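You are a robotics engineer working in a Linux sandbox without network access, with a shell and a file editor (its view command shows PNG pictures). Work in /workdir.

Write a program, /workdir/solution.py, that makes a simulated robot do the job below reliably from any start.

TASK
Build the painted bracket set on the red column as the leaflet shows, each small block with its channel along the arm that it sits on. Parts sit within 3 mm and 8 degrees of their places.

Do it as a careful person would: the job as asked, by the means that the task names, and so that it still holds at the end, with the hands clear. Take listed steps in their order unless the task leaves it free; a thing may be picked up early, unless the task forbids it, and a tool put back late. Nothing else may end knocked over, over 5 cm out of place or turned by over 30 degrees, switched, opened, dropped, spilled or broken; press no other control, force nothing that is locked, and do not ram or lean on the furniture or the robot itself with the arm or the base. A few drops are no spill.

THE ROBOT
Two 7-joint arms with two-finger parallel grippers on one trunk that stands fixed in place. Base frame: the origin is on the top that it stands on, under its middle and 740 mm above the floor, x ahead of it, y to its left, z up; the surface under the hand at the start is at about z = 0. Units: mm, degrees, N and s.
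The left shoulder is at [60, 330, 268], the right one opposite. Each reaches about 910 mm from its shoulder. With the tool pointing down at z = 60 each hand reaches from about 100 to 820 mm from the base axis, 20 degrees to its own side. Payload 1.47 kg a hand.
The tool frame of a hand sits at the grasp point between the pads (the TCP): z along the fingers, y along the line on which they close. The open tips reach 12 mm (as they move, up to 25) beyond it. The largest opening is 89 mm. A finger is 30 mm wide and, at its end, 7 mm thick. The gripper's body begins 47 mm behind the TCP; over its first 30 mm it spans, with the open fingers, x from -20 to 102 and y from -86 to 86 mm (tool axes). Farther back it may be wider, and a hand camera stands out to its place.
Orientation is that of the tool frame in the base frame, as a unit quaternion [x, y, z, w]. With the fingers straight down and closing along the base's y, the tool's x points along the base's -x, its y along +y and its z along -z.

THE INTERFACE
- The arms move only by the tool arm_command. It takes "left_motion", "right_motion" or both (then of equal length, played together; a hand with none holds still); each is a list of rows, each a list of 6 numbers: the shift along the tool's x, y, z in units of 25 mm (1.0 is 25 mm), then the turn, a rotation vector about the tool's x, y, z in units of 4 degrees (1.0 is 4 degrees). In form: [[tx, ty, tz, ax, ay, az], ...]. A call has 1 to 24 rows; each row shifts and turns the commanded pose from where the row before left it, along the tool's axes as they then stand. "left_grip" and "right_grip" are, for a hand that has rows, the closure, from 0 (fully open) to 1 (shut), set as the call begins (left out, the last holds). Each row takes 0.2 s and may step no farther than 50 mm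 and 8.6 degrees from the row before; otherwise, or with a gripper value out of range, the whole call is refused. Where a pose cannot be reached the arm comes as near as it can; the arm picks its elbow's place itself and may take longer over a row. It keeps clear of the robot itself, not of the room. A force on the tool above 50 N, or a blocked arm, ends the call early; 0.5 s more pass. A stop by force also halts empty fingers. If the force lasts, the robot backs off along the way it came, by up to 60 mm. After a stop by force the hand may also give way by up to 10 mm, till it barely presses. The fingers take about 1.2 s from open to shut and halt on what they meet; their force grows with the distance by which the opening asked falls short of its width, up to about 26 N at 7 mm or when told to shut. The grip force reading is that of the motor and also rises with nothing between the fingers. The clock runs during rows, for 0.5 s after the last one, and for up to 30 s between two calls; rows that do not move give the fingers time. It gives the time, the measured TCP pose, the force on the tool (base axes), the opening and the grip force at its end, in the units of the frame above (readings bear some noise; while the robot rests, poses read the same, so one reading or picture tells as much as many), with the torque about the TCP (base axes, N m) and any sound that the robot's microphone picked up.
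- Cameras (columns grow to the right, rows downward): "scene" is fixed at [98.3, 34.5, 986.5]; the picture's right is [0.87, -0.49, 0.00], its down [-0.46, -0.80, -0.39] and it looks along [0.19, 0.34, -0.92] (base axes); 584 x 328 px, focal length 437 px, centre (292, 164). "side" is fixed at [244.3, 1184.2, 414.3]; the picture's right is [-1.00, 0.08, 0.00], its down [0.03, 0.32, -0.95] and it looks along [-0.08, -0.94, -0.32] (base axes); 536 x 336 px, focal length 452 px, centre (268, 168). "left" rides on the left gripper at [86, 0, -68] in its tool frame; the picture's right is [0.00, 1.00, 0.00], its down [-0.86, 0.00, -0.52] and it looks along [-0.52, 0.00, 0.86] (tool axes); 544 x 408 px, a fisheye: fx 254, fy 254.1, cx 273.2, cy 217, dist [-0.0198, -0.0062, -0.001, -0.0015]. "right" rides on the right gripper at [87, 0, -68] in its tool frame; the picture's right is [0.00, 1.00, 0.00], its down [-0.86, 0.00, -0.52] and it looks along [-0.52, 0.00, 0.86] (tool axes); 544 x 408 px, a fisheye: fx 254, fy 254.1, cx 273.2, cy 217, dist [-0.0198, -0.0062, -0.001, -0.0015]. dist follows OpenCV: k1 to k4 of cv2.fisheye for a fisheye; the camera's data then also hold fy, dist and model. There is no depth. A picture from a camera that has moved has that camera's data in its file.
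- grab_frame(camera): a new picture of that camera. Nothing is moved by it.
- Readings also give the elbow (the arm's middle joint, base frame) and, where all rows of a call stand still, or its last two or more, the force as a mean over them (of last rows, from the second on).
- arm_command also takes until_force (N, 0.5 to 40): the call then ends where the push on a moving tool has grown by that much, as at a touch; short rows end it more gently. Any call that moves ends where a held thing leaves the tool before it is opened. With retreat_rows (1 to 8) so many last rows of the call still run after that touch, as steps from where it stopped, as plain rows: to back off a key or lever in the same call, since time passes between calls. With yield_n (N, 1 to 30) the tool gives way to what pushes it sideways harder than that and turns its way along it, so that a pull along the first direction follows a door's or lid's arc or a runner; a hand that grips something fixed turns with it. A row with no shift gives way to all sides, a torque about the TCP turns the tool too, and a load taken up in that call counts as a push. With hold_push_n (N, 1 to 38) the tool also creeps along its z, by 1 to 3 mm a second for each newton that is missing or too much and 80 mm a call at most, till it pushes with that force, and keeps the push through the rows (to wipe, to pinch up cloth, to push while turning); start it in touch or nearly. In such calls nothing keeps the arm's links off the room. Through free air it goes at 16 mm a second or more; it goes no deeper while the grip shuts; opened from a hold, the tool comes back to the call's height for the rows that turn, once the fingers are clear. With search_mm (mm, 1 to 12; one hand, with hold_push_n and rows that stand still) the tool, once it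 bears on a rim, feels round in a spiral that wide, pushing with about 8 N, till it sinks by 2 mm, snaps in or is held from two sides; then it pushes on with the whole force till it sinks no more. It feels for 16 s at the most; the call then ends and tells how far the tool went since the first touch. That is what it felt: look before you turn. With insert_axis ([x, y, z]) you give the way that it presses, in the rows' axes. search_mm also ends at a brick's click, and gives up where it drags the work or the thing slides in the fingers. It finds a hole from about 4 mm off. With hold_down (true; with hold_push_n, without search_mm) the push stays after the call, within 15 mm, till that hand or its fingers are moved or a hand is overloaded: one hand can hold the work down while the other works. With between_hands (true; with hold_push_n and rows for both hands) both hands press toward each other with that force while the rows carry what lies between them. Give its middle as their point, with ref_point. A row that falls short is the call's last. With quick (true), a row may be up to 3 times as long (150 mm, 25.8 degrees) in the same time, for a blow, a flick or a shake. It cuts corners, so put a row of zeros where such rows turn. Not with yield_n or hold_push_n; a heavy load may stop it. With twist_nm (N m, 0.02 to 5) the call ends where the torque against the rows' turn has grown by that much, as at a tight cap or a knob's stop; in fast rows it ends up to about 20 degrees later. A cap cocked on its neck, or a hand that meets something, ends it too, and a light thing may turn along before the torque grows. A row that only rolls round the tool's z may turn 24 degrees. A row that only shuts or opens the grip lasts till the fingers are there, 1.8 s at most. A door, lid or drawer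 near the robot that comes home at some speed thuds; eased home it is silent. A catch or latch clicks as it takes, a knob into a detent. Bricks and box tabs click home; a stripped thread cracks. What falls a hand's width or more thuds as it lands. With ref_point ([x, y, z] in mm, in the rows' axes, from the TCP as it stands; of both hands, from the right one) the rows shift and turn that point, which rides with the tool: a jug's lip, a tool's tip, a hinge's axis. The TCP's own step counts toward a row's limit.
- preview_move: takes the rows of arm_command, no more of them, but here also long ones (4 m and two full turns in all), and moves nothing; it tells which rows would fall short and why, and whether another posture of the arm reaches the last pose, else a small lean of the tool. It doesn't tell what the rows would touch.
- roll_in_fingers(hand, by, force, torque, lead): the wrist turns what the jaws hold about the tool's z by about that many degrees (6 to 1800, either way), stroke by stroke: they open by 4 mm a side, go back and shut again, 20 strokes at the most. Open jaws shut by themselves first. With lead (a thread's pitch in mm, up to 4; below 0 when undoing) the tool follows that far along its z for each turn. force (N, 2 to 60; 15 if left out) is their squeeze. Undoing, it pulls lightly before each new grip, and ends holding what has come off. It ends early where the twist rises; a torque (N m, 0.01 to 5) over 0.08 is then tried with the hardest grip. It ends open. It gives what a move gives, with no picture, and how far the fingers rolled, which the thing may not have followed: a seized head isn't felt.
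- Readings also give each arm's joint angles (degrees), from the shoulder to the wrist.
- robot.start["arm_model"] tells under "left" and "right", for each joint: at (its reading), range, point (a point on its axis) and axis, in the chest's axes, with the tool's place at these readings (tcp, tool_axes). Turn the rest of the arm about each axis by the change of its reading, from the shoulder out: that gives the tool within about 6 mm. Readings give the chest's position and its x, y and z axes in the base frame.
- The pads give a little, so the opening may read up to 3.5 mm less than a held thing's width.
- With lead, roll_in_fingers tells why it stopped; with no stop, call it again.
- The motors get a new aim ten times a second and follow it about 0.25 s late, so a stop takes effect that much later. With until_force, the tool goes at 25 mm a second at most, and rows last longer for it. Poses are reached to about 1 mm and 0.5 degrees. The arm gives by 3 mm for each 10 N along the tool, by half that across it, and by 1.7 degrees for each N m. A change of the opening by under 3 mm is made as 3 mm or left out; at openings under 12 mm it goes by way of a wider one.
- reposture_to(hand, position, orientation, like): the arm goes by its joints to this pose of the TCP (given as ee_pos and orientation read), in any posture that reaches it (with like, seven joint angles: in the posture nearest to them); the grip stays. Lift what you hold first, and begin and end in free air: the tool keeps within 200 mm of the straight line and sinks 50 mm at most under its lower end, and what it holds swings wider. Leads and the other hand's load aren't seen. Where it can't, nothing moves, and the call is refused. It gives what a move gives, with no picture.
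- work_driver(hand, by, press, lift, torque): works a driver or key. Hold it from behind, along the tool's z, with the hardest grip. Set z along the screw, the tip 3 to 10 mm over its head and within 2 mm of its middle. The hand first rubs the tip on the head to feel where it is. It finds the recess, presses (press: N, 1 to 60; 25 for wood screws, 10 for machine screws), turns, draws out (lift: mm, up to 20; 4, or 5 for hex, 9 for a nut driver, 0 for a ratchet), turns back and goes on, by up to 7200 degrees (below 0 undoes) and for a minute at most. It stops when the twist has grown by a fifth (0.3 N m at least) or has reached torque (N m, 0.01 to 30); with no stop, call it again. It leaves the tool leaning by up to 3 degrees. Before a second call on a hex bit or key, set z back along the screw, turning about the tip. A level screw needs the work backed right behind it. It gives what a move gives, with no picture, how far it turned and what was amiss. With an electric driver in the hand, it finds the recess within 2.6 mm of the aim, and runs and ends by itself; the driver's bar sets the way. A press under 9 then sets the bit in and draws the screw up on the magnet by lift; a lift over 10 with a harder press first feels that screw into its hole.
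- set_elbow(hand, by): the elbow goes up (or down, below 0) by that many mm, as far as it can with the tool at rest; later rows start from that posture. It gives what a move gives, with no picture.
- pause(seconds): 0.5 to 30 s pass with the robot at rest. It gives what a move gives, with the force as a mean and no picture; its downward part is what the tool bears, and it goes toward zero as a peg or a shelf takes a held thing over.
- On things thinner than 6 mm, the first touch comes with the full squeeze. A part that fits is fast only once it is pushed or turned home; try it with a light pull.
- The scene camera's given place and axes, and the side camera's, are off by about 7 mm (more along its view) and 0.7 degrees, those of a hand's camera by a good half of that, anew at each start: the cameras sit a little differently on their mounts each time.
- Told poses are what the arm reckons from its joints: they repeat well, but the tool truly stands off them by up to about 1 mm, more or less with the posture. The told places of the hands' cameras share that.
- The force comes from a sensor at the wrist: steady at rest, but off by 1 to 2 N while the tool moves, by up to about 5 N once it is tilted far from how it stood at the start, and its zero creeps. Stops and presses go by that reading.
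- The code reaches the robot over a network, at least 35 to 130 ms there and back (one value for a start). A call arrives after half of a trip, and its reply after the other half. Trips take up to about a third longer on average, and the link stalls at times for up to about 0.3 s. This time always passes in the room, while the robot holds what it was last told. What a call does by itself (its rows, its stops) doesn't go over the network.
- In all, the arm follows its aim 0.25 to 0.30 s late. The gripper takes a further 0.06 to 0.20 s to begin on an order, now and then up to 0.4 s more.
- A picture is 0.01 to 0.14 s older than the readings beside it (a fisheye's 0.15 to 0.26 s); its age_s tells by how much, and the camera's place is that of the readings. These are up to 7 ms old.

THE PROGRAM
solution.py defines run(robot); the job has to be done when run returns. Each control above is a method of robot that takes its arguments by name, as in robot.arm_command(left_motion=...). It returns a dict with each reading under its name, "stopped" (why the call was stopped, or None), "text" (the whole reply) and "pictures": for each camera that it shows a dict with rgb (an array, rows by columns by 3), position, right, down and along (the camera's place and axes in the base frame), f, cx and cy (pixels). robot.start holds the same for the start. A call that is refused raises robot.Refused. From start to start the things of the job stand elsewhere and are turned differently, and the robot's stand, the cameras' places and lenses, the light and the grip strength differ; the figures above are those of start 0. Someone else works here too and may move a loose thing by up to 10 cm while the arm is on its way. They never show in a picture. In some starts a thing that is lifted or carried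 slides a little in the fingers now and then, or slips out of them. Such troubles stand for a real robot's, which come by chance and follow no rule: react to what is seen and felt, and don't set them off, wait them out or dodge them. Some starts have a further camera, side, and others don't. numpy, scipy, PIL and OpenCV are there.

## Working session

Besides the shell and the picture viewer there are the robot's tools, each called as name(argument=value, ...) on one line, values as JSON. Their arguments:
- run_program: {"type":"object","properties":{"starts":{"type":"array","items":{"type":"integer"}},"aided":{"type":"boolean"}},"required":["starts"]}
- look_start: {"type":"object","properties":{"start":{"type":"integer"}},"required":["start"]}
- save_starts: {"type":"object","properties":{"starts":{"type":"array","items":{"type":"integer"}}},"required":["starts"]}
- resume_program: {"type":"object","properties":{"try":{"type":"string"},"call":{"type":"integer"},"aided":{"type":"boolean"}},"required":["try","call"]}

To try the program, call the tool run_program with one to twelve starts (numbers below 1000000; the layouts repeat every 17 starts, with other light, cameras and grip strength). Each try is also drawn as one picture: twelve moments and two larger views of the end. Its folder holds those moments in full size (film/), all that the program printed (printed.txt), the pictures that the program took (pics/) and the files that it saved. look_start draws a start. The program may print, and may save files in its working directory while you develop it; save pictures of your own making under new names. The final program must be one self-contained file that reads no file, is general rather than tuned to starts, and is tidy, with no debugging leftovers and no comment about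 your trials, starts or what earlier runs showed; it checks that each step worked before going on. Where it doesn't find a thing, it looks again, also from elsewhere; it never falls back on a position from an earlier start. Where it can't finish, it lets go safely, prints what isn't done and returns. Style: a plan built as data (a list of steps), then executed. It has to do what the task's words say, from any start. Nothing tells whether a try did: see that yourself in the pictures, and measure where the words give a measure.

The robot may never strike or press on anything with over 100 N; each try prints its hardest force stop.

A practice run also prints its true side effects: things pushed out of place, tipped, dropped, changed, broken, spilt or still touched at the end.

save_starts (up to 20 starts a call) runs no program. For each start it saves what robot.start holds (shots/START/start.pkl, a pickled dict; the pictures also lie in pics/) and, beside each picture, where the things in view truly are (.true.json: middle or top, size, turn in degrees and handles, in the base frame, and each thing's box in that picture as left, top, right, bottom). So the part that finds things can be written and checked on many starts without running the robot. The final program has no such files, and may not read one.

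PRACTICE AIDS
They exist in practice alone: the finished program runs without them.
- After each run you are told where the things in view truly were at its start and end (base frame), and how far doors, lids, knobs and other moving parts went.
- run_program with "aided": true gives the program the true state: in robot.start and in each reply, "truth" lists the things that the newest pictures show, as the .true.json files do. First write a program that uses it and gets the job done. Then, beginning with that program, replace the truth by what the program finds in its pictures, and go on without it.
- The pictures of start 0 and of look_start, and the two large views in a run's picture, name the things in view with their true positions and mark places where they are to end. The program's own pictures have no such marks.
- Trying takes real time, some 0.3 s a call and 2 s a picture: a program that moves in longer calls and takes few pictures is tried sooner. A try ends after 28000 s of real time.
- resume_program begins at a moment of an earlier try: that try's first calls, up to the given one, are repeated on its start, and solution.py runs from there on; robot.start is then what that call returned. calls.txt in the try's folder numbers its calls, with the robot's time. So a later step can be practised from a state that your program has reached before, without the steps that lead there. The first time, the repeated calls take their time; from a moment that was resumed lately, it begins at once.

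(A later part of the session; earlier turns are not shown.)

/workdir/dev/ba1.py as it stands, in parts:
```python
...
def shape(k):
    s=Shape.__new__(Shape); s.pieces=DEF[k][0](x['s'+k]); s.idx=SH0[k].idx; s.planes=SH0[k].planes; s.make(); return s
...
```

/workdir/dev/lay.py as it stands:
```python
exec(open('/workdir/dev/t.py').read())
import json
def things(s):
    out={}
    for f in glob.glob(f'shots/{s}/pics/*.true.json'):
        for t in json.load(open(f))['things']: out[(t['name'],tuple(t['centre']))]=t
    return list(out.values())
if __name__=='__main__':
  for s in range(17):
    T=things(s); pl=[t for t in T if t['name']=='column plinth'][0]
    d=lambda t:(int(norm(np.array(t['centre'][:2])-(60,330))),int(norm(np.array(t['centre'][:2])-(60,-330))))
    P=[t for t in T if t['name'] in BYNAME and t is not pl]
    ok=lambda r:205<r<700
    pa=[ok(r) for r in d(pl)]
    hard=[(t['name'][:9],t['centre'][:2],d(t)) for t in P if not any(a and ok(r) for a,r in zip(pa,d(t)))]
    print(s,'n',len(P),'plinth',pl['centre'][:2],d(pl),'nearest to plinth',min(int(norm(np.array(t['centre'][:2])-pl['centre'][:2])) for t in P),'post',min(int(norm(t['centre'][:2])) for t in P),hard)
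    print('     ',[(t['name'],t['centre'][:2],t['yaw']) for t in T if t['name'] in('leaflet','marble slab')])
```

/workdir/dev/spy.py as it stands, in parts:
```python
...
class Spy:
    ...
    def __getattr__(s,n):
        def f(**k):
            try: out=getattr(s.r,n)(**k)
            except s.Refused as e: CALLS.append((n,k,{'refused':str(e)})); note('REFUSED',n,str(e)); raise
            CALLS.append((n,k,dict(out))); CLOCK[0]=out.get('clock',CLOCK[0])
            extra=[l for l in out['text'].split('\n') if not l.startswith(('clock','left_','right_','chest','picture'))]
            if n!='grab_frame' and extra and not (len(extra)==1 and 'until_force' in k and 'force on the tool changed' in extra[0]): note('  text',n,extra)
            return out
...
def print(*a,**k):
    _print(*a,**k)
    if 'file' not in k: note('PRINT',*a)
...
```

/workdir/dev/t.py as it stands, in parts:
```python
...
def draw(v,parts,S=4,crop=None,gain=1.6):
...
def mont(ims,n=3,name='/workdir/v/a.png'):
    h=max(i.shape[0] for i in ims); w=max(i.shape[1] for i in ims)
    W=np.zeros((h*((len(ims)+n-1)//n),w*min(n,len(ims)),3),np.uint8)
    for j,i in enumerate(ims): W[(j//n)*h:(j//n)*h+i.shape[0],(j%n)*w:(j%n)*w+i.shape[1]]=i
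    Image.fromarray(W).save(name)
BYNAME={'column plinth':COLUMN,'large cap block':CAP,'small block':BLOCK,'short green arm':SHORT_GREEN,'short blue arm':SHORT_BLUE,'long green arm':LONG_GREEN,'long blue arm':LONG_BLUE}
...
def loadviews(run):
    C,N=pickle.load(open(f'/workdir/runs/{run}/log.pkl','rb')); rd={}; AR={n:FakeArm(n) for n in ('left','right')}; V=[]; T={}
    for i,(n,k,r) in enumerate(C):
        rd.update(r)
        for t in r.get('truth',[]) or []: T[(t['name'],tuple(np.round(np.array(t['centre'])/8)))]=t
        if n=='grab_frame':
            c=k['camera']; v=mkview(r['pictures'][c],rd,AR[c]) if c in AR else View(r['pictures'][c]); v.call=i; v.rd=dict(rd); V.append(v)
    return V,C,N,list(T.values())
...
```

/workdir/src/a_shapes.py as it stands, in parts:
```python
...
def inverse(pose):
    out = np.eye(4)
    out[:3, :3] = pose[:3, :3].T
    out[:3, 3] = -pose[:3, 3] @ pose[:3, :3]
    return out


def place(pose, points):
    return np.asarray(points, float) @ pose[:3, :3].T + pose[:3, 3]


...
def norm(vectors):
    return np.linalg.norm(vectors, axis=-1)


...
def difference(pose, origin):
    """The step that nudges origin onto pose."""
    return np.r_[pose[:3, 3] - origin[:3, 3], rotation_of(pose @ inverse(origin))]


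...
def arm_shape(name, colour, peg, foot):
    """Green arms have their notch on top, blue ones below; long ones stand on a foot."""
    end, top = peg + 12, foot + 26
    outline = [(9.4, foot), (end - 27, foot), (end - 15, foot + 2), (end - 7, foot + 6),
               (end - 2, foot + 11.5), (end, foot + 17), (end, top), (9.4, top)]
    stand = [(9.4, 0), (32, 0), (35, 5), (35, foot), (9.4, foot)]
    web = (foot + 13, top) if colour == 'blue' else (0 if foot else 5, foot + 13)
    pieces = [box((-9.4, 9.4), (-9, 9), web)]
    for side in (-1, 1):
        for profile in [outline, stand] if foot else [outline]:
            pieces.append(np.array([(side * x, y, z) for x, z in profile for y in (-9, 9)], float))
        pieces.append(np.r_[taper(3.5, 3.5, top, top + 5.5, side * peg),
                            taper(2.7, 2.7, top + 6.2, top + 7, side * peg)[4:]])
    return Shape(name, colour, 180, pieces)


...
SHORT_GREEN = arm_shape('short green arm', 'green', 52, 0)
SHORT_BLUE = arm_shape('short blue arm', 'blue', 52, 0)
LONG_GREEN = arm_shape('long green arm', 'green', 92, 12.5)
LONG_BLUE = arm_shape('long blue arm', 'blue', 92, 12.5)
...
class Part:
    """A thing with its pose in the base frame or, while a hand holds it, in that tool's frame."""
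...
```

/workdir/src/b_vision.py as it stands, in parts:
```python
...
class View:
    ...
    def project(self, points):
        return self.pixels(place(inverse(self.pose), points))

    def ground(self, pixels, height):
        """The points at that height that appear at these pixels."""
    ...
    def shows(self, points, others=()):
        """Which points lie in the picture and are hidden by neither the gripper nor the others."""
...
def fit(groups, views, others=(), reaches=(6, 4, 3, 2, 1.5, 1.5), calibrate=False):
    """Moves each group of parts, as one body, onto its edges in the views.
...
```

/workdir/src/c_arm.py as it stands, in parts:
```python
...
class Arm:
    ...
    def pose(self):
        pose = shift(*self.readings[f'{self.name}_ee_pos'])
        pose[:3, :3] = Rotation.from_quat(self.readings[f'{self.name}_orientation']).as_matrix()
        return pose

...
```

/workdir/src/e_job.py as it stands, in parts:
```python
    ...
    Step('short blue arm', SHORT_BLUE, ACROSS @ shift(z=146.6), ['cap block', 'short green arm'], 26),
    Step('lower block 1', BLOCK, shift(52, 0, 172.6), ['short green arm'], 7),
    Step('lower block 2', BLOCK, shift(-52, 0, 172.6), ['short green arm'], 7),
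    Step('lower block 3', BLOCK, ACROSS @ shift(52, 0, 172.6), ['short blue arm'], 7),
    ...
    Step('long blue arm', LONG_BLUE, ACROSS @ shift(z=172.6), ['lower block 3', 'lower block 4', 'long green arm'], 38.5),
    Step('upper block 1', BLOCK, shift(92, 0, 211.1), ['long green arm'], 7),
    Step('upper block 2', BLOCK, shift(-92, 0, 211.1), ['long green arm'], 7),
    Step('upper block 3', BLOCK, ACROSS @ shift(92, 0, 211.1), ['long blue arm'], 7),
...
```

```bash
cd /workdir; grep -v "confirm small\|confirm long" runs/014_start3/notes.txt | cut -c1-260
```

```text
[1 t1]   text arm_command [left joints allow a turn about the tool's z of: [20.0, -340.0]]
[2 t2]   text arm_command [left joints allow a turn about the tool's z of: [20.0, -340.0]]
[5 t8]   text arm_command [left joints allow a turn about the tool's z of: [250.0, -220.0]]
[6 t9]   text arm_command [right joints allow a turn about the tool's z of: [330.0, -80.0]]
[7 t10]   text arm_command [right joints allow a turn about the tool's z of: [330.0, -80.0]]
[10 t16]   text arm_command [right joints allow a turn about the tool's z of: [220.0, -250.0]]
[11 t17]   text arm_command [left joints allow a turn about the tool's z of: [250.0, -220.0]]
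[14 t21]   text arm_command [left joints allow a turn about the tool's z of: [80.0, -320.0]]
[15 t22]   text arm_command [left joints allow a turn about the tool's z of: [80.0, -320.0]]
[17 t23]   text arm_command [left joints allow a turn about the tool's z of: [80.0, -320.0]]
[20 t29]   text arm_command [left joints allow a turn about the tool's z of: [330.0, -80.0]]
[21 t30]   text arm_command [left joints allow a turn about the tool's z of: [330.0, -80.0]]
[23 t31]   text arm_command [left joints allow a turn about the tool's z of: [330.0, -80.0]]
[26 t35]   text arm_command [left joints allow a turn about the tool's z of: [180.0, -180.0]]
[27 t36]   text arm_command [left joints allow a turn about the tool's z of: [180.0, -180.0]]
[29 t37]   text arm_command [left joints allow a turn about the tool's z of: [180.0, -180.0]]
[32 t42]   text arm_command [left joints allow a turn about the tool's z of: [80.0, -280.0]]
[33 t42]   text arm_command [left joints allow a turn about the tool's z of: [80.0, -280.0]]
[35 t43]   text arm_command [left joints allow a turn about the tool's z of: [80.0, -280.0]]
[38 t48]   text arm_command [left joints allow a turn about the tool's z of: [180.0, -180.0]]
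[39 t48]   text arm_command [left joints allow a turn about the tool's z of: [180.0, -180.0]]
[41 t50]   text arm_command [left joints allow a turn about the tool's z of: [180.0, -180.0]]
[44 t54]   text arm_command [left joints allow a turn about the tool's z of: [330.0, -80.0]]
[45 t55]   text arm_command [left joints allow a turn about the tool's z of: [330.0, -80.0]]
[47 t56]   text arm_command [left joints allow a turn about the tool's z of: [330.0, -80.0]]
[51 t64]   text arm_command [left joints allow a turn about the tool's z of: [250.0, -220.0]]
[52 t65]   text arm_command [right joints allow a turn about the tool's z of: [220.0, -250.0]]
[55 t69]   text arm_command [right joints allow a turn about the tool's z of: [320.0, -80.0]]
[56 t70]   text arm_command [right joints allow a turn about the tool's z of: [320.0, -80.0]]
[58 t71]   text arm_command [right joints allow a turn about the tool's z of: [320.0, -80.0]]
[61 t77]   text arm_command [right joints allow a turn about the tool's z of: [80.0, -280.0]]
[62 t78]   text arm_command [right joints allow a turn about the tool's z of: [80.0, -280.0]]
[64 t79]   text arm_command [right joints allow a turn about the tool's z of: [80.0, -280.0]]
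[67 t84]   text arm_command [right joints allow a turn about the tool's z of: [180.0, -180.0]]
[68 t84]   text arm_command [right joints allow a turn about the tool's z of: [180.0, -180.0]]
[70 t85]   text arm_command [right joints allow a turn about the tool's z of: [180.0, -180.0]]
[73 t90]   text arm_command [right joints allow a turn about the tool's z of: [280.0, -80.0]]
[74 t91]   text arm_command [right joints allow a turn about the tool's z of: [280.0, -80.0]]
[76 t92]   text arm_command [right joints allow a turn about the tool's z of: [280.0, -80.0]]
[79 t96]   text arm_command [right joints allow a turn about the tool's z of: [180.0, -180.0]]
[80 t97]   text arm_command [right joints allow a turn about the tool's z of: [180.0, -180.0]]
[82 t98]   text arm_command [right joints allow a turn about the tool's z of: [180.0, -180.0]]
[85 t102]   text arm_command [right joints allow a turn about the tool's z of: [80.0, -330.0]]
[86 t103]   text arm_command [right joints allow a turn about the tool's z of: [80.0, -330.0]]
[88 t120]   text arm_command [right joints allow a turn about the tool's z of: [80.0, -330.0]]
[91 t123]   text arm_command [right joints allow a turn about the tool's z of: [70.0, -340.0]]
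[92 t124]   text arm_command [right joints allow a turn about the tool's z of: [70.0, -340.0]]
[94 t125]   text arm_command [right joints allow a turn about the tool's z of: [70.0, -340.0]]
[97 t130]   text arm_command [right joints allow a turn about the tool's z of: [220.0, -230.0]]
[98 t131]   text arm_command [right joints allow a turn about the tool's z of: [220.0, -230.0]]
[100 t132]   text arm_command [right joints allow a turn about the tool's z of: [220.0, -230.0]]
[103 t136]   text arm_command [right joints allow a turn about the tool's z of: [280.0, -60.0]]
[104 t137]   text arm_command [right joints allow a turn about the tool's z of: [280.0, -60.0]]
[106 t139]   text arm_command [right joints allow a turn about the tool's z of: [290.0, -60.0]]
[110 t146]   text arm_command [right joints allow a turn about the tool's z of: [220.0, -250.0]]
[111 t147]   text arm_command [left joints allow a turn about the tool's z of: [250.0, -220.0]]
[115 t156]   text arm_command [left joints allow a turn about the tool's z of: [70.0, -290.0]]
[116 t156]   text arm_command [left joints allow a turn about the tool's z of: [70.0, -290.0]]
[118 t157]   text arm_command [left joints allow a turn about the tool's z of: [70.0, -290.0]]
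[121 t162]   text arm_command [left joints allow a turn about the tool's z of: [170.0, -170.0]]
[122 t163]   text arm_command [left joints allow a turn about the tool's z of: [170.0, -170.0]]
[124 t164]   text arm_command [left joints allow a turn about the tool's z of: [170.0, -170.0]]
[127 t168]   text arm_command [left joints allow a turn about the tool's z of: [280.0, -60.0]]
[128 t169]   text arm_command [left joints allow a turn about the tool's z of: [280.0, -60.0]]
[129 t169] confirm cap block 0.88 [-0.63  0.52  0.34 -0.    0.02  0.12]
[129 t169] confirm short green arm 0.81 [-0.26  0.23  0.24 -0.01 -0.   -0.16]
[129 t169] confirm short blue arm 0.79 [-0.12  0.18  0.94 -0.   -0.    0.07]
[129 t169] prepare [0.93 0.91 0.92 0.86 0.92 0.95 0.95 0.9  0.93 0.9  0.89 0.89 0.79 0.93] [[ 3.78 -1.35 -0.05  0.38 -0.12  0.13] [-0.88  1.31 -3.5  -0.13 -0.34 -0.27]] 13 18
[129 t169] ===== cap block left 0.00 True [254.28  18.07  -0.01] [367.38 -58.06  31.6   -0.04   0.04  25.12]
[130 t177]   text arm_command [left joints allow a turn about the tool's z of: [280.0, -60.0]]
[131 t178]   text arm_command [left joints allow a turn about the tool's z of: [280.0, -60.0]]
[134 t182]   text arm_command [left joints allow a turn about the tool's z of: [250.0, -190.0]]
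[135 t183]   text arm_command [left joints allow a turn about the tool's z of: [250.0, -190.0]]
[137 t185]   text arm_command [left joints allow a turn about the tool's z of: [200.0, -150.0]]
[138 t186]   text arm_command [left joints allow a turn about the tool's z of: [200.0, -150.0]]
[139 t186] confirm cap block 0.91 [-0.14  0.11  0.6  -0.01 -0.01  0.01]
[140 t186]   text arm_command [left joints allow a turn about the tool's z of: [200.0, -150.0]]
[141 t188]   text arm_command [left joints allow a turn about the tool's z of: [200.0, -150.0]]
[142 t190]   text arm_command [left joints allow a turn about the tool's z of: [200.0, -150.0]]
[142 t190] gripped 56.00 [-0.6 -0.2  0.3] [-0.27 -0.18 -0.1   0.09  0.28  0.05]
[143 t192]   text arm_command [left joints allow a turn about the tool's z of: [200.0, -150.0]]
[144 t193]   text arm_command [left joints allow a turn about the tool's z of: [200.0, -150.0]]
[145 t194]   text arm_command [left joints allow a turn about the tool's z of: [210.0, -160.0]]
[148 t199]   text arm_command [left joints allow a turn about the tool's z of: [360.0, -20.0]]
[149 t200]   text arm_command [left joints allow a turn about the tool's z of: [360.0, -20.0]]
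[151 t202]   text arm_command [left joints allow a turn about the tool's z of: [360.0, -20.0]]
[152 t202]   text arm_command [left joints allow a turn about the tool's z of: [360.0, -20.0]]
[153 t202] over [0.9  0.66] held [-1.1   0.81 -0.34  0.05 -0.04  0.01] column [-0.95  0.55 -0.4   0.07  0.07  0.03]
[153 t202] guides [0.91] [[-0.09  0.08 -0.01  0.09  0.1   0.  ]]
[154 t204]   text arm_command [left joints allow a turn about the tool's z of: [360.0, -20.0]]
[155 t205]   text arm_command [left joints allow a turn about the tool's z of: [360.0, -20.0]]
[156 t207]   text arm_command [left joints allow a turn about the tool's z of: [360.0, -30.0]]
[156 t207] down [0 0] [ 0.47 -0.32  1.02 -0.11  0.14  0.16] [-1.4  0.7  3.3] None
[157 t209]   text arm_command [left joints allow a turn about the tool's z of: [360.0, -30.0]]
[158 t210]   text arm_command [left joints allow a turn about the tool's z of: [360.0, -30.0]]
[159 t211]   text arm_command [left joints allow a turn about the tool's z of: [360.0, -20.0]]
[160 t213]   text arm_command [left joints allow a turn about the tool's z of: [360.0, -20.0]]
[161 t214]   text arm_command [left joints allow a turn about the tool's z of: [360.0, -20.0]]
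[163 t215]   text arm_command [left joints allow a turn about the tool's z of: [360.0, -20.0]]
[164 t216]   text arm_command [left joints allow a turn about the tool's z of: [360.0, -20.0]]
[165 t216] after [0.89 0.87] [-0.33 -0.43  1.38 -0.54  0.16  0.44] to column [-0.31 -0.5   1.38 -0.43  0.19  0.44]
[165 t216]   truth [[large ca [408.00 -78.00 143.00] -168.00 0]]
[165 t216] ===== short green arm right 2.10 True [164.92 178.1    0.23] [ 494.43   76.83   41.73    0.01    0.01 -150.36]
[166 t218]   text arm_command [right joints allow a turn about the tool's z of: [220.0, -250.0]]
[167 t219]   text arm_command [left joints allow a turn about the tool's z of: [330.0, -20.0]]
[171 t227]   text arm_command [left joints allow a turn about the tool's z of: [250.0, -220.0]]
[172 t228]   text arm_command [right joints allow a turn about the tool's z of: [220.0, -250.0]]
[176 t239]   text arm_command [right joints allow a turn about the tool's z of: [60.0, -360.0]]
[177 t240]   text arm_command [right joints allow a turn about the tool's z of: [60.0, -360.0]]
[179 t241]   text arm_command [right joints allow a turn about the tool's z of: [30.0, -360.0]]
[180 t242]   text arm_command [right joints allow a turn about the tool's z of: [30.0, -360.0]]
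[181 t242] confirm short green arm 0.55 [-0.73  0.98  0.15 -0.01 -0.01 -0.  ]
[182 t244]   text arm_command [right joints allow a turn about the tool's z of: [30.0, -320.0]]
[185 t247]   text arm_command [right joints allow a turn about the tool's z of: [60.0, -290.0]]
[186 t248]   text arm_command [right joints allow a turn about the tool's z of: [60.0, -290.0]]
[188 t249]   text arm_command [right joints allow a turn about the tool's z of: [60.0, -290.0]]
[191 t253]   text arm_command [right joints allow a turn about the tool's z of: [180.0, -170.0]]
[192 t254]   text arm_command [right joints allow a turn about the tool's z of: [180.0, -170.0]]
[194 t255]   text arm_command [right joints allow a turn about the tool's z of: [180.0, -170.0]]
[197 t260]   text arm_command [right joints allow a turn about the tool's z of: [290.0, -60.0]]
[198 t260]   text arm_command [right joints allow a turn about the tool's z of: [290.0, -60.0]]
[199 t260] confirm short blue arm 0.84 [-0.22  0.76  0.88  0.   -0.    0.23]
[199 t260] PRINT short green arm: the short green arm was no longer in its place
[199 t260] ===== short green arm right 2.10 True [165.04 178.95  -0.16] [ 495.28   76.84   41.33    0.01   -0.02 -150.27]
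[200 t263]   text arm_command [right joints allow a turn about the tool's z of: [290.0, -60.0]]
[201 t264]   text arm_command [right joints allow a turn about the tool's z of: [290.0, -60.0]]
[204 t272]   text arm_command [right joints allow a turn about the tool's z of: [60.0, -360.0]]
[205 t273]   text arm_command [right joints allow a turn about the tool's z of: [60.0, -360.0]]
[207 t275]   text arm_command [right joints allow a turn about the tool's z of: [30.0, -360.0]]
[208 t276]   text arm_command [right joints allow a turn about the tool's z of: [30.0, -360.0]]
[209 t276] confirm short green arm 0.61 [-0.86 -0.27  0.64 -0.   -0.   -0.11]
[210 t277]   text arm_command [right joints allow a turn about the tool's z of: [30.0, -360.0]]
[211 t279]   text arm_command [right joints allow a turn about the tool's z of: [50.0, -360.0]]
[212 t280]   text arm_command [right joints allow a turn about the tool's z of: [50.0, -360.0]]
[212 t280] gripped 18.00 [-0.8 -0.7  0.1] [ 0.08 -0.12  0.43  0.05  0.08  0.12]
[213 t281]   text arm_command [right joints allow a turn about the tool's z of: [50.0, -360.0]]
[214 t282]   text arm_command [right joints allow a turn about the tool's z of: [30.0, -360.0]]
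[215 t284]   text arm_command [right joints allow a turn about the tool's z of: [30.0, -320.0]]
[218 t292]   text arm_command [right joints allow a turn about the tool's z of: [320.0, -30.0]]
[219 t293]   text arm_command [right joints allow a turn about the tool's z of: [320.0, -30.0]]
[221 t294]   text arm_command [right joints allow a turn about the tool's z of: [340.0, -20.0]]
[222 t295]   text arm_command [right joints allow a turn about the tool's z of: [340.0, -20.0]]
[223 t295] over [0.87 0.62] held [-1.05 -0.37  0.18 -0.07  0.35 -0.14] column [ 1.78 -0.35  0.32  0.02 -0.06  0.19]
[223 t295] guides [0.86] [[-0.37 -0.    0.14 -0.02 -0.04  0.21]]
[224 t297]   text arm_command [right joints allow a turn about the tool's z of: [340.0, -20.0]]
[225 t298]   text arm_command [right joints allow a turn about the tool's z of: [340.0, -20.0]]
[226 t299]   text arm_command [right joints allow a turn about the tool's z of: [340.0, -20.0]]
[227 t300]   text arm_command [right joints allow a turn about the tool's z of: [340.0, -20.0]]
[228 t302]   text arm_command [right joints allow a turn about the tool's z of: [340.0, -20.0]]
[229 t303]   text arm_command [right joints allow a turn about the tool's z of: [340.0, -20.0]]
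[230 t304]   text arm_command [right joints allow a turn about the tool's z of: [340.0, -20.0]]
[231 t305]   text arm_command [right joints allow a turn about the tool's z of: [340.0, -20.0]]
[232 t306]   text arm_command [right joints allow a turn about the tool's z of: [340.0, -20.0]]
[233 t308]   text arm_command [right joints allow a turn about the tool's z of: [340.0, -20.0]]
[234 t309]   text arm_command [right joints allow a turn about the tool's z of: [340.0, -20.0]]
[235 t310]   text arm_command [right joints allow a turn about the tool's z of: [340.0, -20.0]]
[236 t311]   text arm_command [right joints allow a turn about the tool's z of: [340.0, -20.0]]
[237 t314]   text arm_command [right joints allow a turn about the tool's z of: [330.0, -20.0]]
[237 t314] down [0 0] [ 0.13  0.28  1.62 -0.15 -0.06 -0.02] [-3.  -1.   3.7] None
< truncated lines 161-172 >
...allow a turn about the tool's z of: [340.0, -20.0]]
[252 t331]   text arm_command [right joints allow a turn about the tool's z of: [220.0, -250.0]]
[253 t332]   text arm_command [left joints allow a turn about the tool's z of: [250.0, -220.0]]
[256 t339]   text arm_command [left joints allow a turn about the tool's z of: [70.0, -270.0]]
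[257 t341]   text arm_command [left joints allow a turn about the tool's z of: [70.0, -270.0]]
[259 t342]   text arm_command [left joints allow a turn about the tool's z of: [80.0, -260.0]]
[260 t343]   text arm_command [left joints allow a turn about the tool's z of: [80.0, -260.0]]
[261 t343] confirm short blue arm 0.79 [-2.71 -8.78 -1.2   0.    0.   -0.14]
[262 t345]   text arm_command [left joints allow a turn about the tool's z of: [80.0, -270.0]]
[263 t346]   text arm_command [left joints allow a turn about the tool's z of: [80.0, -270.0]]
[265 t347]   text arm_command [left joints allow a turn about the tool's z of: [80.0, -260.0]]
[266 t348]   text arm_command [left joints allow a turn about the tool's z of: [80.0, -260.0]]
[267 t348] confirm short blue arm 0.81 [-0.13 -0.41 -0.06  0.   -0.    0.04]
[268 t349]   text arm_command [left joints allow a turn about the tool's z of: [80.0, -260.0]]
[269 t351]   text arm_command [left joints allow a turn about the tool's z of: [90.0, -260.0]]
[270 t352]   text arm_command [left joints allow a turn about the tool's z of: [90.0, -260.0]]
[270 t352] gripped 18.00 [-0.2  0.   0.2] [ 0.21  0.01 -0.14  0.06 -0.09 -0.13]
[271 t353]   text arm_command [left joints allow a turn about the tool's z of: [90.0, -260.0]]
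[272 t355]   text arm_command [left joints allow a turn about the tool's z of: [80.0, -260.0]]
[273 t357]   text arm_command [left joints allow a turn about the tool's z of: [90.0, -320.0]]
[276 t365]   text arm_command [left joints allow a turn about the tool's z of: [350.0, -20.0]]
[277 t366]   text arm_command [left joints allow a turn about the tool's z of: [350.0, -20.0]]
[279 t367]   text arm_command [left joints allow a turn about the tool's z of: [340.0, -20.0]]
[280 t368]   text arm_command [left joints allow a turn about the tool's z of: [340.0, -20.0]]
[281 t368] over [0.79 0.62] held [-0.    0.12  0.06 -0.   -0.31  0.17] column [-1.18  0.37 -1.71  0.    0.09  0.04]
[281 t368] guides [0.95 0.78] [[ 0.11  0.01  0.25 -0.01 -0.01 -0.31] [ 0.01 -0.01 -0.29 -0.01  0.02  0.06]]
[282 t370]   text arm_command [left joints allow a turn about the tool's z of: [340.0, -20.0]]
[283 t371]   text arm_command [left joints allow a turn about the tool's z of: [360.0, -20.0]]
[284 t372]   text arm_command [left joints allow a turn about the tool's z of: [360.0, -20.0]]
[285 t373]   text arm_command [left joints allow a turn about the tool's z of: [360.0, -20.0]]
[286 t374]   text arm_command [left joints allow a turn about the tool's z of: [360.0, -20.0]]
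[287 t376]   text arm_command [left joints allow a turn about the tool's z of: [360.0, -20.0]]
[288 t377]   text arm_command [left joints allow a turn about the tool's z of: [360.0, -20.0]]
[289 t378]   text arm_command [left joints allow a turn about the tool's z of: [360.0, -20.0]]
[290 t379]   text arm_command [left joints allow a turn about the tool's z of: [360.0, -20.0]]
[291 t381]   text arm_command [left joints allow a turn about the tool's z of: [360.0, -20.0]]
[292 t382]   text arm_command [left joints allow a turn about the tool's z of: [360.0, -20.0]]
[293 t383]   text arm_command [left joints allow a turn about the tool's z of: [360.0, -20.0]]
[294 t386]   text arm_command [left joints allow a turn about the tool's z of: [360.0, -20.0] stopped in row 12 (left hand): the force on the tool changed by as much as was asked; the commanded pose now lies on the row's line, as far along as the tool got]
[294 t386] down [0 0] [-0.24 -0.1  13.13  0.12 -0.08 -0.02] [-1.  -0.2  0.5] stopped in row 12 (left hand): the force on the tool changed by as much as was asked; the commanded pose now lies on the row's line, as far along as the tool got
[295 t387]   text arm_command [left joints allow a turn about the tool's z of: [360.0, -20.0]]
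[296 t389]   text arm_command [left joints allow a turn about the tool's z of: [360.0, -20.0]]
[297 t390]   text arm_command [left joints allow a turn about the tool's z of: [360.0, -20.0]]
[298 t391]   text arm_command [left joints allow a turn about the tool's z of: [360.0, -20.0]]
[299 t392]   text arm_command [left joints allow a turn about the tool's z of: [360.0, -20.0]]
[300 t394]   text arm_command [left joints allow a turn about the tool's z of: [360.0, -20.0]]
[301 t395]   text arm_command [left joints allow a turn about the tool's z of: [360.0, -20.0]]
[302 t396]   text arm_command [left joints allow a turn about the tool's z of: [360.0, -20.0]]
[303 t397]   text arm_command [left joints allow a turn about the tool's z of: [360.0, -20.0]]
[304 t400]   text arm_command [left joints allow a turn about the tool's z of: [360.0, -20.0] stopped in row 11 (left hand): the force on the tool changed by as much as was asked; the commanded pose now lies on the row's line, as far along as the tool got]
[304 t400] down [0 0] [-0.54 -0.1  12.73  0.19  0.   -0.11] [-1.2 -0.2  0.4] stopped in row 11 (left hand): the force on the tool changed by as much as was asked; the commanded pose now lies on the row's line, as far along as the tool got
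[305 t402]   text arm_command [left joints allow a turn about the tool's z of: [360.0, -20.0]]
[306 t403]   text arm_command [left joints allow a turn about the tool's z of: [360.0, -20.0]]
[307 t404]   text arm_command [left joints allow a turn about the tool's z of: [360.0, -20.0]]
[308 t405]   text arm_command [left joints allow a turn about the tool's z of: [360.0, -20.0]]
[309 t406]   text arm_command [left joints allow a turn about the tool's z of: [360.0, -20.0]]
[310 t409]   text arm_command [left joints allow a turn about the tool's z of: [360.0, -20.0] stopped in row 12 (left hand): the force on the tool changed by as much as was asked; the commanded pose now lies on the row's line, as far along as the tool got]
[310 t409] down [0 0.70] [-1.03 -0.05 12.93 -0.24  0.2  -0.11] [-1.2  0.1  0.7] stopped in row 12 (left hand): the force on the tool changed by as much as was asked; the commanded pose now lies on the row's line, as far along as the tool got
[311 t411]   text arm_command [left joints allow a turn about the tool's z of: [360.0, -20.0]]
[312 t412]   text arm_command [left joints allow a turn about the tool's z of: [360.0, -20.0]]
[313 t413]   text arm_command [left joints allow a turn about the tool's z of: [360.0, -20.0]]
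[314 t414]   text arm_command [left joints allow a turn about the tool's z of: [360.0, -20.0]]
[315 t416]   text arm_command [left joints allow a turn about the tool's z of: [360.0, -20.0]]
[316 t419]   text arm_command [left joints allow a turn about the tool's z of: [360.0, -20.0] stopped in row 12 (left hand): the force on the tool changed by as much as was asked; the commanded pose now lies on the row's line, as far along as the tool got]
[316 t419] down [0 -0.70] [ 0.24  0.15 12.63  0.12 -0.08 -0.11] [-1.   0.1  0.4] stopped in row 12 (left hand): the force on the tool changed by as much as was asked; the commanded pose now lies on the row's line, as far along as the tool got
[317 t420]   text arm_command [left joints allow a turn about the tool's z of: [360.0, -20.0]]
[318 t421]   text arm_command [left joints allow a turn about the tool's z of: [360.0, -20.0]]
[319 t422]   text arm_command [left joints allow a turn about the tool's z of: [360.0, -20.0]]
[320 t424]   text arm_command [left joints allow a turn about the tool's z of: [360.0, -20.0]]
[321 t425]   text arm_command [left joints allow a turn about the tool's z of: [360.0, -20.0]]
[322 t426]   text arm_command [left joints allow a turn about the tool's z of: [360.0, -20.0]]
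[323 t427]   text arm_command [left joints allow a turn about the tool's z of: [360.0, -20.0]]
[324 t429]   text arm_command [left joints allow a turn about the tool's z of: [360.0, -20.0]]
[325 t432]   text arm_command [left joints allow a turn about the tool's z of: [360.0, -20.0] stopped in row 12 (left hand): the force on the tool changed by as much as was asked; the commanded pose now lies on the row's line, as far along as the tool got]
[325 t432] down [0.70 0] [ 0.1  -0.32 12.63  0.01  0.15  0.05] [-0.7  0.3  0.3] stopped in row 12 (left hand): the force on the tool changed by as much as was asked; the commanded pose now lies on the row's line, as far along as the tool got
[326 t433]   text arm_command [left joints allow a turn about the tool's z of: [360.0, -20.0]]
[327 t434]   text arm_command [left joints allow a turn about the tool's z of: [360.0, -20.0]]
[328 t435]   text arm_command [left joints allow a turn about the tool's z of: [360.0, -20.0]]
[329 t438]   text arm_command [left joints allow a turn about the tool's z of: [360.0, -20.0] stopped in row 12 (left hand): the force on the tool changed by as much as was asked; the commanded pose now lies on the row's line, as far along as the tool got]
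[329 t438] down [-0.70 0] [-0.09 -0.49 12.43 -0.19 -0.28  0.05] [-0.8  0.4  0.6] stopped in row 12 (left hand): the force on the tool changed by as much as was asked; the commanded pose now lies on the row's line, as far along as the tool got
[330 t440]   text arm_command [left joints allow a turn about the tool's z of: [360.0, -20.0]]
[331 t441]   text arm_command [left joints allow a turn about the tool's z of: [360.0, -20.0]]
[332 t444]   text arm_command [left joints allow a turn about the tool's z of: [360.0, -20.0] stopped in row 11 (left hand): the force on the tool changed by as much as was asked; the commanded pose now lies on the row's line, as far along as the tool got]
[332 t444] down [0.70 0.70] [-0.58 -0.17 12.63  0.01  0.15  0.05] [-0.9 -0.2  0.9] stopped in row 11 (left hand): the force on the tool changed by as much as was asked; the commanded pose now lies on the row's line, as far along as the tool got
[333 t445]   text arm_command [left joints allow a turn about the tool's z of: [360.0, -20.0]]
[334 t446]   text arm_command [left joints allow a turn about the tool's z of: [360.0, -20.0]]
[335 t448]   text arm_command [left joints allow a turn about the tool's z of: [360.0, -20.0]]
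[336 t449]   text arm_command [left joints allow a turn about the tool's z of: [360.0, -20.0]]
[337 t450]   text arm_command [left joints allow a turn about the tool's z of: [360.0, -20.0]]
[338 t451]   text arm_command [left joints allow a turn about the tool's z of: [360.0, -20.0]]
[339 t452]   text arm_command [left joints allow a turn about the tool's z of: [360.0, -20.0]]
[340 t454]   text arm_command [left joints allow a turn about the tool's z of: [360.0, -20.0]]
[341 t455]   text arm_command [left joints allow a turn about the tool's z of: [360.0, -20.0]]
[342 t456]   text arm_command [left joints allow a turn about the tool's z of: [360.0, -20.0]]
[343 t457]   text arm_command [left joints allow a turn about the tool's z of: [360.0, -20.0]]
[344 t459]   text arm_command [left joints allow a turn about the tool's z of: [360.0, -20.0]]
[345 t462]   text arm_command [left joints allow a turn about the tool's z of: [360.0, -20.0] stopped in row 12 (left hand): the force on the tool changed by as much as was asked; the commanded pose now lies on the row's line, as far along as the tool got]
[345 t462] down [-0.70 -0.70] [-0.11  0.36 12.33 -0.06  0.06  0.05] [-1.1 -0.1  0.5] stopped in row 12 (left hand): the force on the tool changed by as much as was asked; the commanded pose now lies on the row's line, as far along as the tool got
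[346 t463]   text arm_command [left joints allow a turn about the tool's z of: [360.0, -20.0]]
[347 t464]   text arm_command [left joints allow a turn about the tool's z of: [360.0, -20.0]]
[348 t465]   text arm_command [left joints allow a turn about the tool's z of: [360.0, -20.0]]
[349 t467]   text arm_command [left joints allow a turn about the tool's z of: [360.0, -20.0]]
[350 t470]   text arm_command [left joints allow a turn about the tool's z of: [360.0, -20.0] stopped in row 12 (left hand): the force on the tool changed by as much as was asked; the commanded pose now lies on the row's line, as far along as the tool got]
[350 t470] down [0.70 -0.70] [-0.41 -0.17 12.03  0.1   0.08  0.14] [-1.3 -0.1  0.2] stopped in row 12 (left hand): the force on the tool changed by as much as was asked; the commanded pose now lies on the row's line, as far along as the tool got
[351 t471]   text arm_command [left joints allow a turn about the tool's z of: [360.0, -20.0]]
[352 t472]   text arm_command [left joints allow a turn about the tool's z of: [360.0, -20.0]]
[353 t474]   text arm_command [left joints allow a turn about the tool's z of: [360.0, -20.0]]
[354 t475]   text arm_command [left joints allow a turn about the tool's z of: [360.0, -20.0]]
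[355 t476]   text arm_command [left joints allow a turn about the tool's z of: [360.0, -20.0]]
[356 t477]   text arm_command [left joints allow a turn about the tool's z of: [360.0, -20.0]]
[357 t478]   text arm_command [left joints allow a turn about the tool's z of: [360.0, -20.0]]
[358 t480]   text arm_command [left joints allow a turn about the tool's z of: [360.0, -20.0]]
[359 t481]   text arm_command [left joints allow a turn about the tool's z of: [360.0, -20.0]]
[360 t482]   text arm_command [left joints allow a turn about the tool's z of: [360.0, -20.0]]
[361 t483]   text arm_command [left joints allow a turn about the tool's z of: [360.0, -20.0]]
[362 t485]   text arm_command [left joints allow a turn about the tool's z of: [360.0, -20.0]]
[363 t488]   text arm_command [left joints allow a turn about the tool's z of: [360.0, -20.0] stopped in row 12 (left hand): the force on the tool changed by as much as was asked; the commanded pose now lies on the row's line, as far along as the tool got]
[363 t488] down [-0.70 0.70] [-0.48 -0.14 13.03 -0.03 -0.26  0.14] [-1.5  0.5  0.2] stopped in row 12 (left hand): the force on the tool changed by as much as was asked; the commanded pose now lies on the row's line, as far along as the tool got
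[363 t488] PRINT short blue arm: the short blue arm does not go in
[363 t488] PRINT clock: 487.5
left_ee_pos: [414.9, -105.2, 200.5]
left_orientation: [0.625, 0.78, 0.002, 0.0]
left_force: [-1.5, 0.5, 0.2]
left_moment: [-0.04, -0.1, 0.01]
left_grip_width: 18.0
left_grip_force: 24.3
left_joint angles: [50.2, 18.8, 0.8, 97.4, -0.5, 63.9, 153.9]
left_elbow: [152.1, 219.0, 529.1]
right_ee_pos: [88.8, -658.9, 350.1]
right_orientation: [0.738, -0.675, 0.0, -0.002]
right_force: [-0.7, 0
[364 t488]   text arm_command [left joints allow a turn about the tool's z of: [360.0, -20.0]]
[366 t489]   text arm_command [right joints allow a turn about the tool's z of: [220.0, -250.0]]
```

View /workdir/runs/014_start3/film.png

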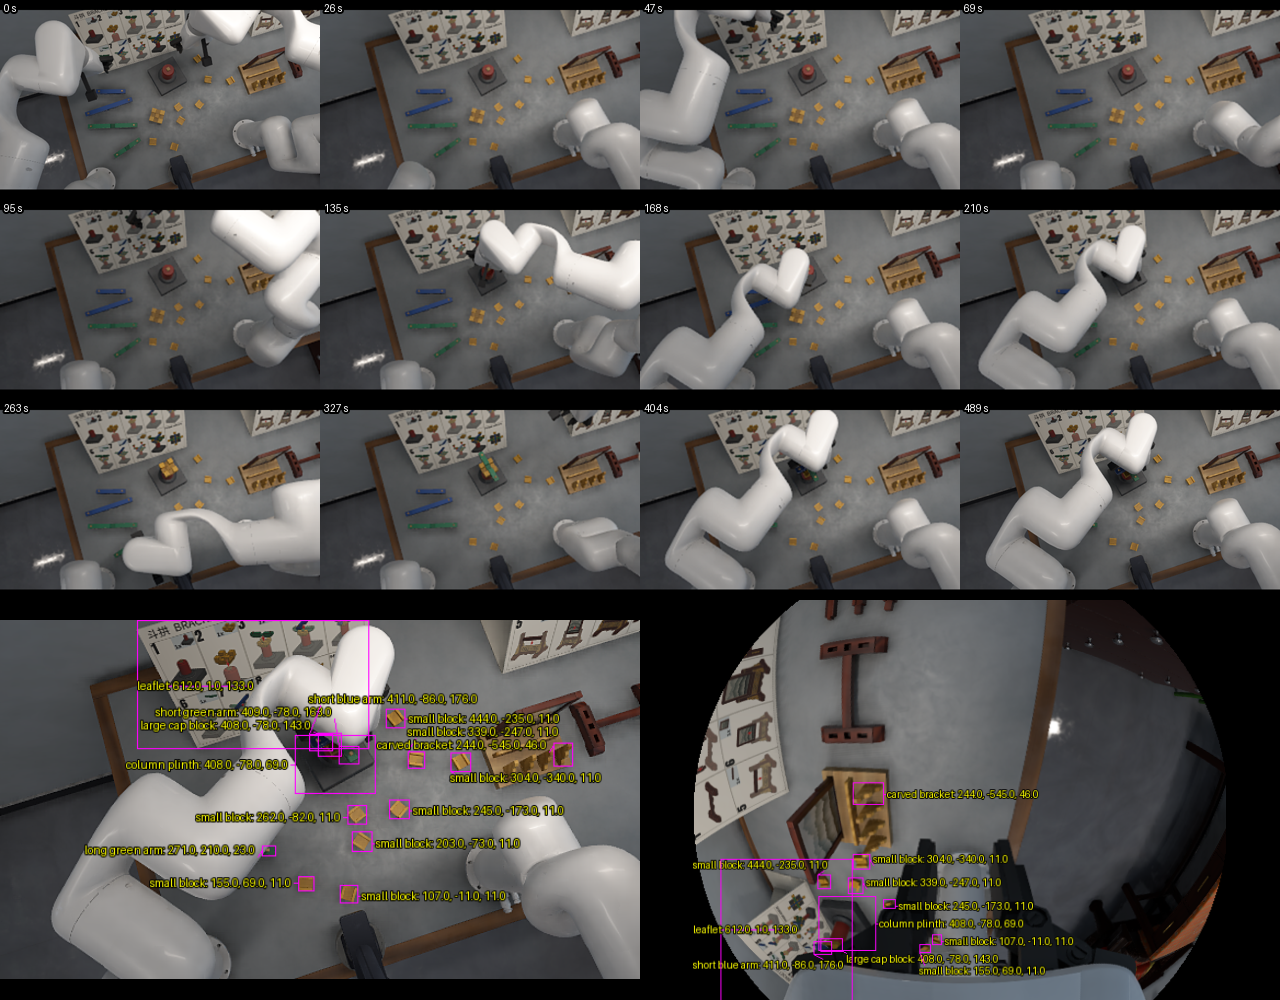

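```bash
cd /workdir && sed -i "s/startswith(('clock','left_','right_','chest','picture'))/startswith(('clock','left_','right_','chest','picture','left joints','right joints'))/" dev/spy.py && cat >> dev/t.py <<'E'
SH={s.name:s for s in BYNAME.values()}
def loadrun(run):
    V,C,N,T=loadviews(run); return {v.call:v for v in V},C,N
def state(N,V,call,tag=None):
    """parts and mounts as of the first note at or after the call"""
    n=[x for x in N if x[0]-1>=call and (tag is None or x[1]==tag)][0]; AR={v.arm.name:v.arm for v in V.values() if v.arm}
    for k,m in zip(('left','right'),n[2]):
        if k in AR: AR[k].mount=m.copy()
    return [Part(SH[a],b.copy(),AR[h] if h else None) for a,b,h in n[3]]
E
cat > /tmp/a.py <<'E'
exec(open('/workdir/dev/t.py').read())
V,C,N=loadrun('014_start3')
ims=[]
for calls,sh,tr in (((258,261),SHORT_BLUE,(418,179)),((178,181),SHORT_GREEN,(164,179))):
    P=state(N,V,calls[1],'confirm'); p=[x for x in P if x.shape is sh][0]; print(p.pose[:3,3])
    for c in calls: ims.append(draw(V[c],[p],4,560))
mont(ims,2)
E
OMP_NUM_THREADS=1 python3 /tmp/a.py
```

```text
[418.79 178.93   1.5 ]
[164.92 178.1    0.23]
```

View /workdir/v/a.png

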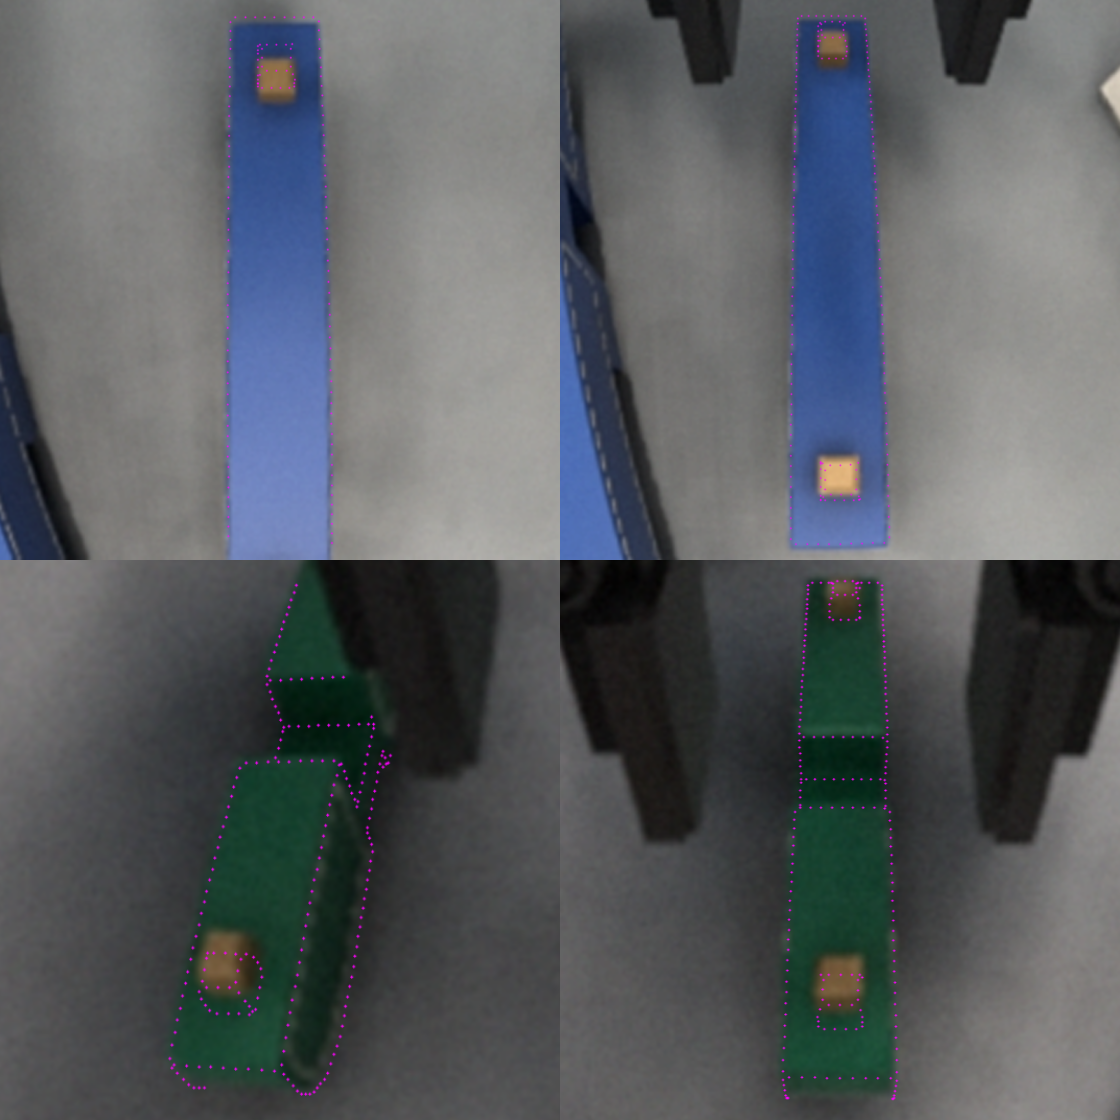

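```bash
cd /workdir && cat > /tmp/a.py <<'E'
exec(open('/workdir/dev/lay.py').read().split("if __name__")[0])
print({(t['name'],tuple(t['size'])) for s in range(17) for t in things(s) if t['name'] in BYNAME})
V,C,N=loadrun('014_start3')
P=state(N,V,129,'prepare')
# peg blobs: centroid of top face unknown -> triangulate centroid of gold blob over views
for p in P:
    if p.shape.colour in('green','blue'):
        top=p.shape.high[2]; L=p.shape.high[0]
        for sgn in (-1,1):
            A=np.zeros((3,3)); b=np.zeros(3); n=0
            for c,v in V.items():
                if c>262 or (c>210 and p.shape is SHORT_GREEN): continue
                pt=place(p.pose,(sgn*(L-14),0,top-3.5))
                if not v.shows(pt[None],[o for o in P if o is not p])[0] or norm(v.pose[:3,3]-pt)>330: continue
                u=v.project(pt); r=int(254*9/norm(v.pose[:3,3]-pt))+2; x0,y0=int(u[0])-r,int(u[1])-r
                im=v.rgb[y0:y0+2*r+1,x0:x0+2*r+1]; m=(im[...,0]>1.25*im[...,2])&(im[...,0]>1.1*im[...,1])
                if m.sum()<8: continue
                yy,xx=np.nonzero(m); q=v.ground([xx.mean()+x0,yy.mean()+y0],top-3.5)
                print(p.shape.name,c,place(inverse(p.pose),q)[:2],m.sum())
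E
OMP_NUM_THREADS=1 python3 /tmp/a.py
```

```text
{('small block', (30.0, 30.0, 21.0)), ('short green arm', (128.0, 18.0, 33.0)), ('large cap block', (56.0, 56.0, 35.0)), ('long green arm', (208.0, 18.0, 45.0)), ('long blue arm', (208.0, 18.0, 45.0)), ('column plinth', (130.0, 130.0, 137.0)), ('short blue arm', (128.0, 18.0, 33.0))}
long green arm 117 [-89.39   1.58] 19
long green arm 129 [-89.88   0.96] 34
long green arm 136 [-89.25   1.14] 132
long green arm 178 [-89.42   0.47] 211
long green arm 181 [-89.16   0.07] 193
long green arm 187 [-88.83   0.11] 27
long green arm 193 [-89.24  -0.58] 28
long green arm 206 [-89.8    0.59] 209
long green arm 209 [-89.35   0.21] 199
long green arm 220 [-89.56   0.  ] 24
long green arm 136 [97.09  2.03] 25
long green arm 181 [104.48  -2.67] 140
long green arm 209 [103.79  -2.8 ] 144
long green arm 258 [90.3   2.67] 86
long green arm 261 [99.27  9.61] 194
long blue arm 99 [-90.46  -0.38] 28
long blue arm 105 [-89.57  -0.4 ] 39
long blue arm 117 [-89.73   1.07] 26
long blue arm 123 [-90.59   0.13] 27
long blue arm 129 [-89.65   0.4 ] 64
long blue arm 136 [-89.14  -0.33] 138
long blue arm 139 [-89.4    0.42] 103
long blue arm 178 [-89.3   -2.08] 162
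long blue arm 181 [-88.9   -3.42] 91
long blue arm 187 [-89.24  -0.89] 29
long blue arm 206 [-89.64  -1.86] 166
long blue arm 220 [-89.76  -0.57] 27
long blue arm 261 [-90.51   0.99] 252
long blue arm 178 [102.1   -6.83] 142
long blue arm 181 [101.83 -10.14] 112
long blue arm 206 [101.11  -6.85] 139
long blue arm 209 [101.35 -10.13] 131
long blue arm 258 [89.8   0.81] 121
short green arm 129 [-48.75   2.86] 26
short green arm 136 [-47.97   0.53] 80
short green arm 178 [-48.84   1.01] 135
short green arm 181 [-48.6    0.24] 164
short green arm 187 [-48.56  -0.32] 22
short green arm 193 [-49.3   -0.22] 23
short green arm 199 [-49.2   -0.91] 20
short green arm 206 [-49.24   1.3 ] 146
short green arm 209 [-48.84   0.63] 149
short green arm 181 [53.58  0.42] 60
short green arm 193 [51.24 -0.44] 24
short green arm 209 [53.14  0.44] 65
short blue arm 105 [-48.45  -0.5 ] 29
short blue arm 123 [-49.14   0.52] 24
short blue arm 129 [-49.53   0.42] 52
short blue arm 139 [-48.35   0.45] 60
short blue arm 178 [-47.92  -2.91] 89
short blue arm 206 [-48.43  -2.44] 93
short blue arm 261 [-50.29   0.4 ] 229
short blue arm 178 [54.94 -2.83] 56
short blue arm 206 [54.08 -2.54] 54
short blue arm 258 [50.11  0.5 ] 184
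short blue arm 261 [50.5   0.35] 123
```

```bash
cd /workdir && sed -i 's/end, top = peg + 12, foot + 26/end, top = peg + 14, foot + 26/; s/'"'green', 52"'/'"'green', 50"'/; s/'"'blue', 52"'/'"'blue', 50"'/; s/'"'green', 92"'/'"'green', 90"'/; s/'"'blue', 92"'/'"'blue', 90"'/' src/a_shapes.py && sed -i 's/shift(52,/shift(50,/; s/shift(-52,/shift(-50,/; s/shift(92,/shift(90,/; s/shift(-92,/shift(-90,/' src/e_job.py && cat > /tmp/a.py <<'E'
exec(open('/workdir/dev/t.py').read())
V,C,N=loadrun('014_start3')
P=state(N,V,129,'prepare'); ims=[]
def zoom(v,p,pt,r=30,S=7):
    u=v.project(place(p.pose,pt)); k=254/norm(v.pose[:3,3]-place(p.pose,pt)); r=int(16*k); S=int(400/(2*r))+1
    im=draw(v,[p],S)[::-1,::-1]; c=(u+.5)*S-.5
    return cv2.resize(cv2.getRectSubPix(np.ascontiguousarray(im),(2*r*S,2*r*S),tuple(c)),(400,400))[::-1,::-1]
for sh,calls in ((SHORT_BLUE,(258,261,265,267)),(SHORT_GREEN,(136,178,181,206,209)),(LONG_GREEN,(136,139,178,181,258,261)),(LONG_BLUE,(136,139,258,261,265,267))):
    p=[x for x in P if x.shape is sh][0]; T=p.pose.copy()
    print(sh.name,fit([([p],(3,3,1,.1,.1,2))],[V[c] for c in calls],P),difference(p.pose,T))
    if sh is SHORT_BLUE: ims+=[zoom(V[258],p,(50,0,28)),zoom(V[261],p,(-50,0,28)),zoom(V[261],p,(50,0,28))]
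    if sh is SHORT_GREEN: ims+=[zoom(V[178],p,(-50,0,28)),zoom(V[181],p,(-50,0,28)),zoom(V[181],p,(0,0,22))]
    if sh is LONG_GREEN: ims+=[zoom(V[178],p,(-90,0,40)),zoom(V[181],p,(-90,0,40)),zoom(V[261],p,(0,0,30))]
mont(ims,3)
E
OMP_NUM_THREADS=1 python3 /tmp/a.py
```

```text
Traceback (most recent call last):
  File "/tmp/a.py", line 10, in <module>
    print(sh.name,fit([([p],(3,3,1,.1,.1,2))],[V[c] for c in calls],P),difference(p.pose,T))
                                               ~^^^
KeyError: 265
```

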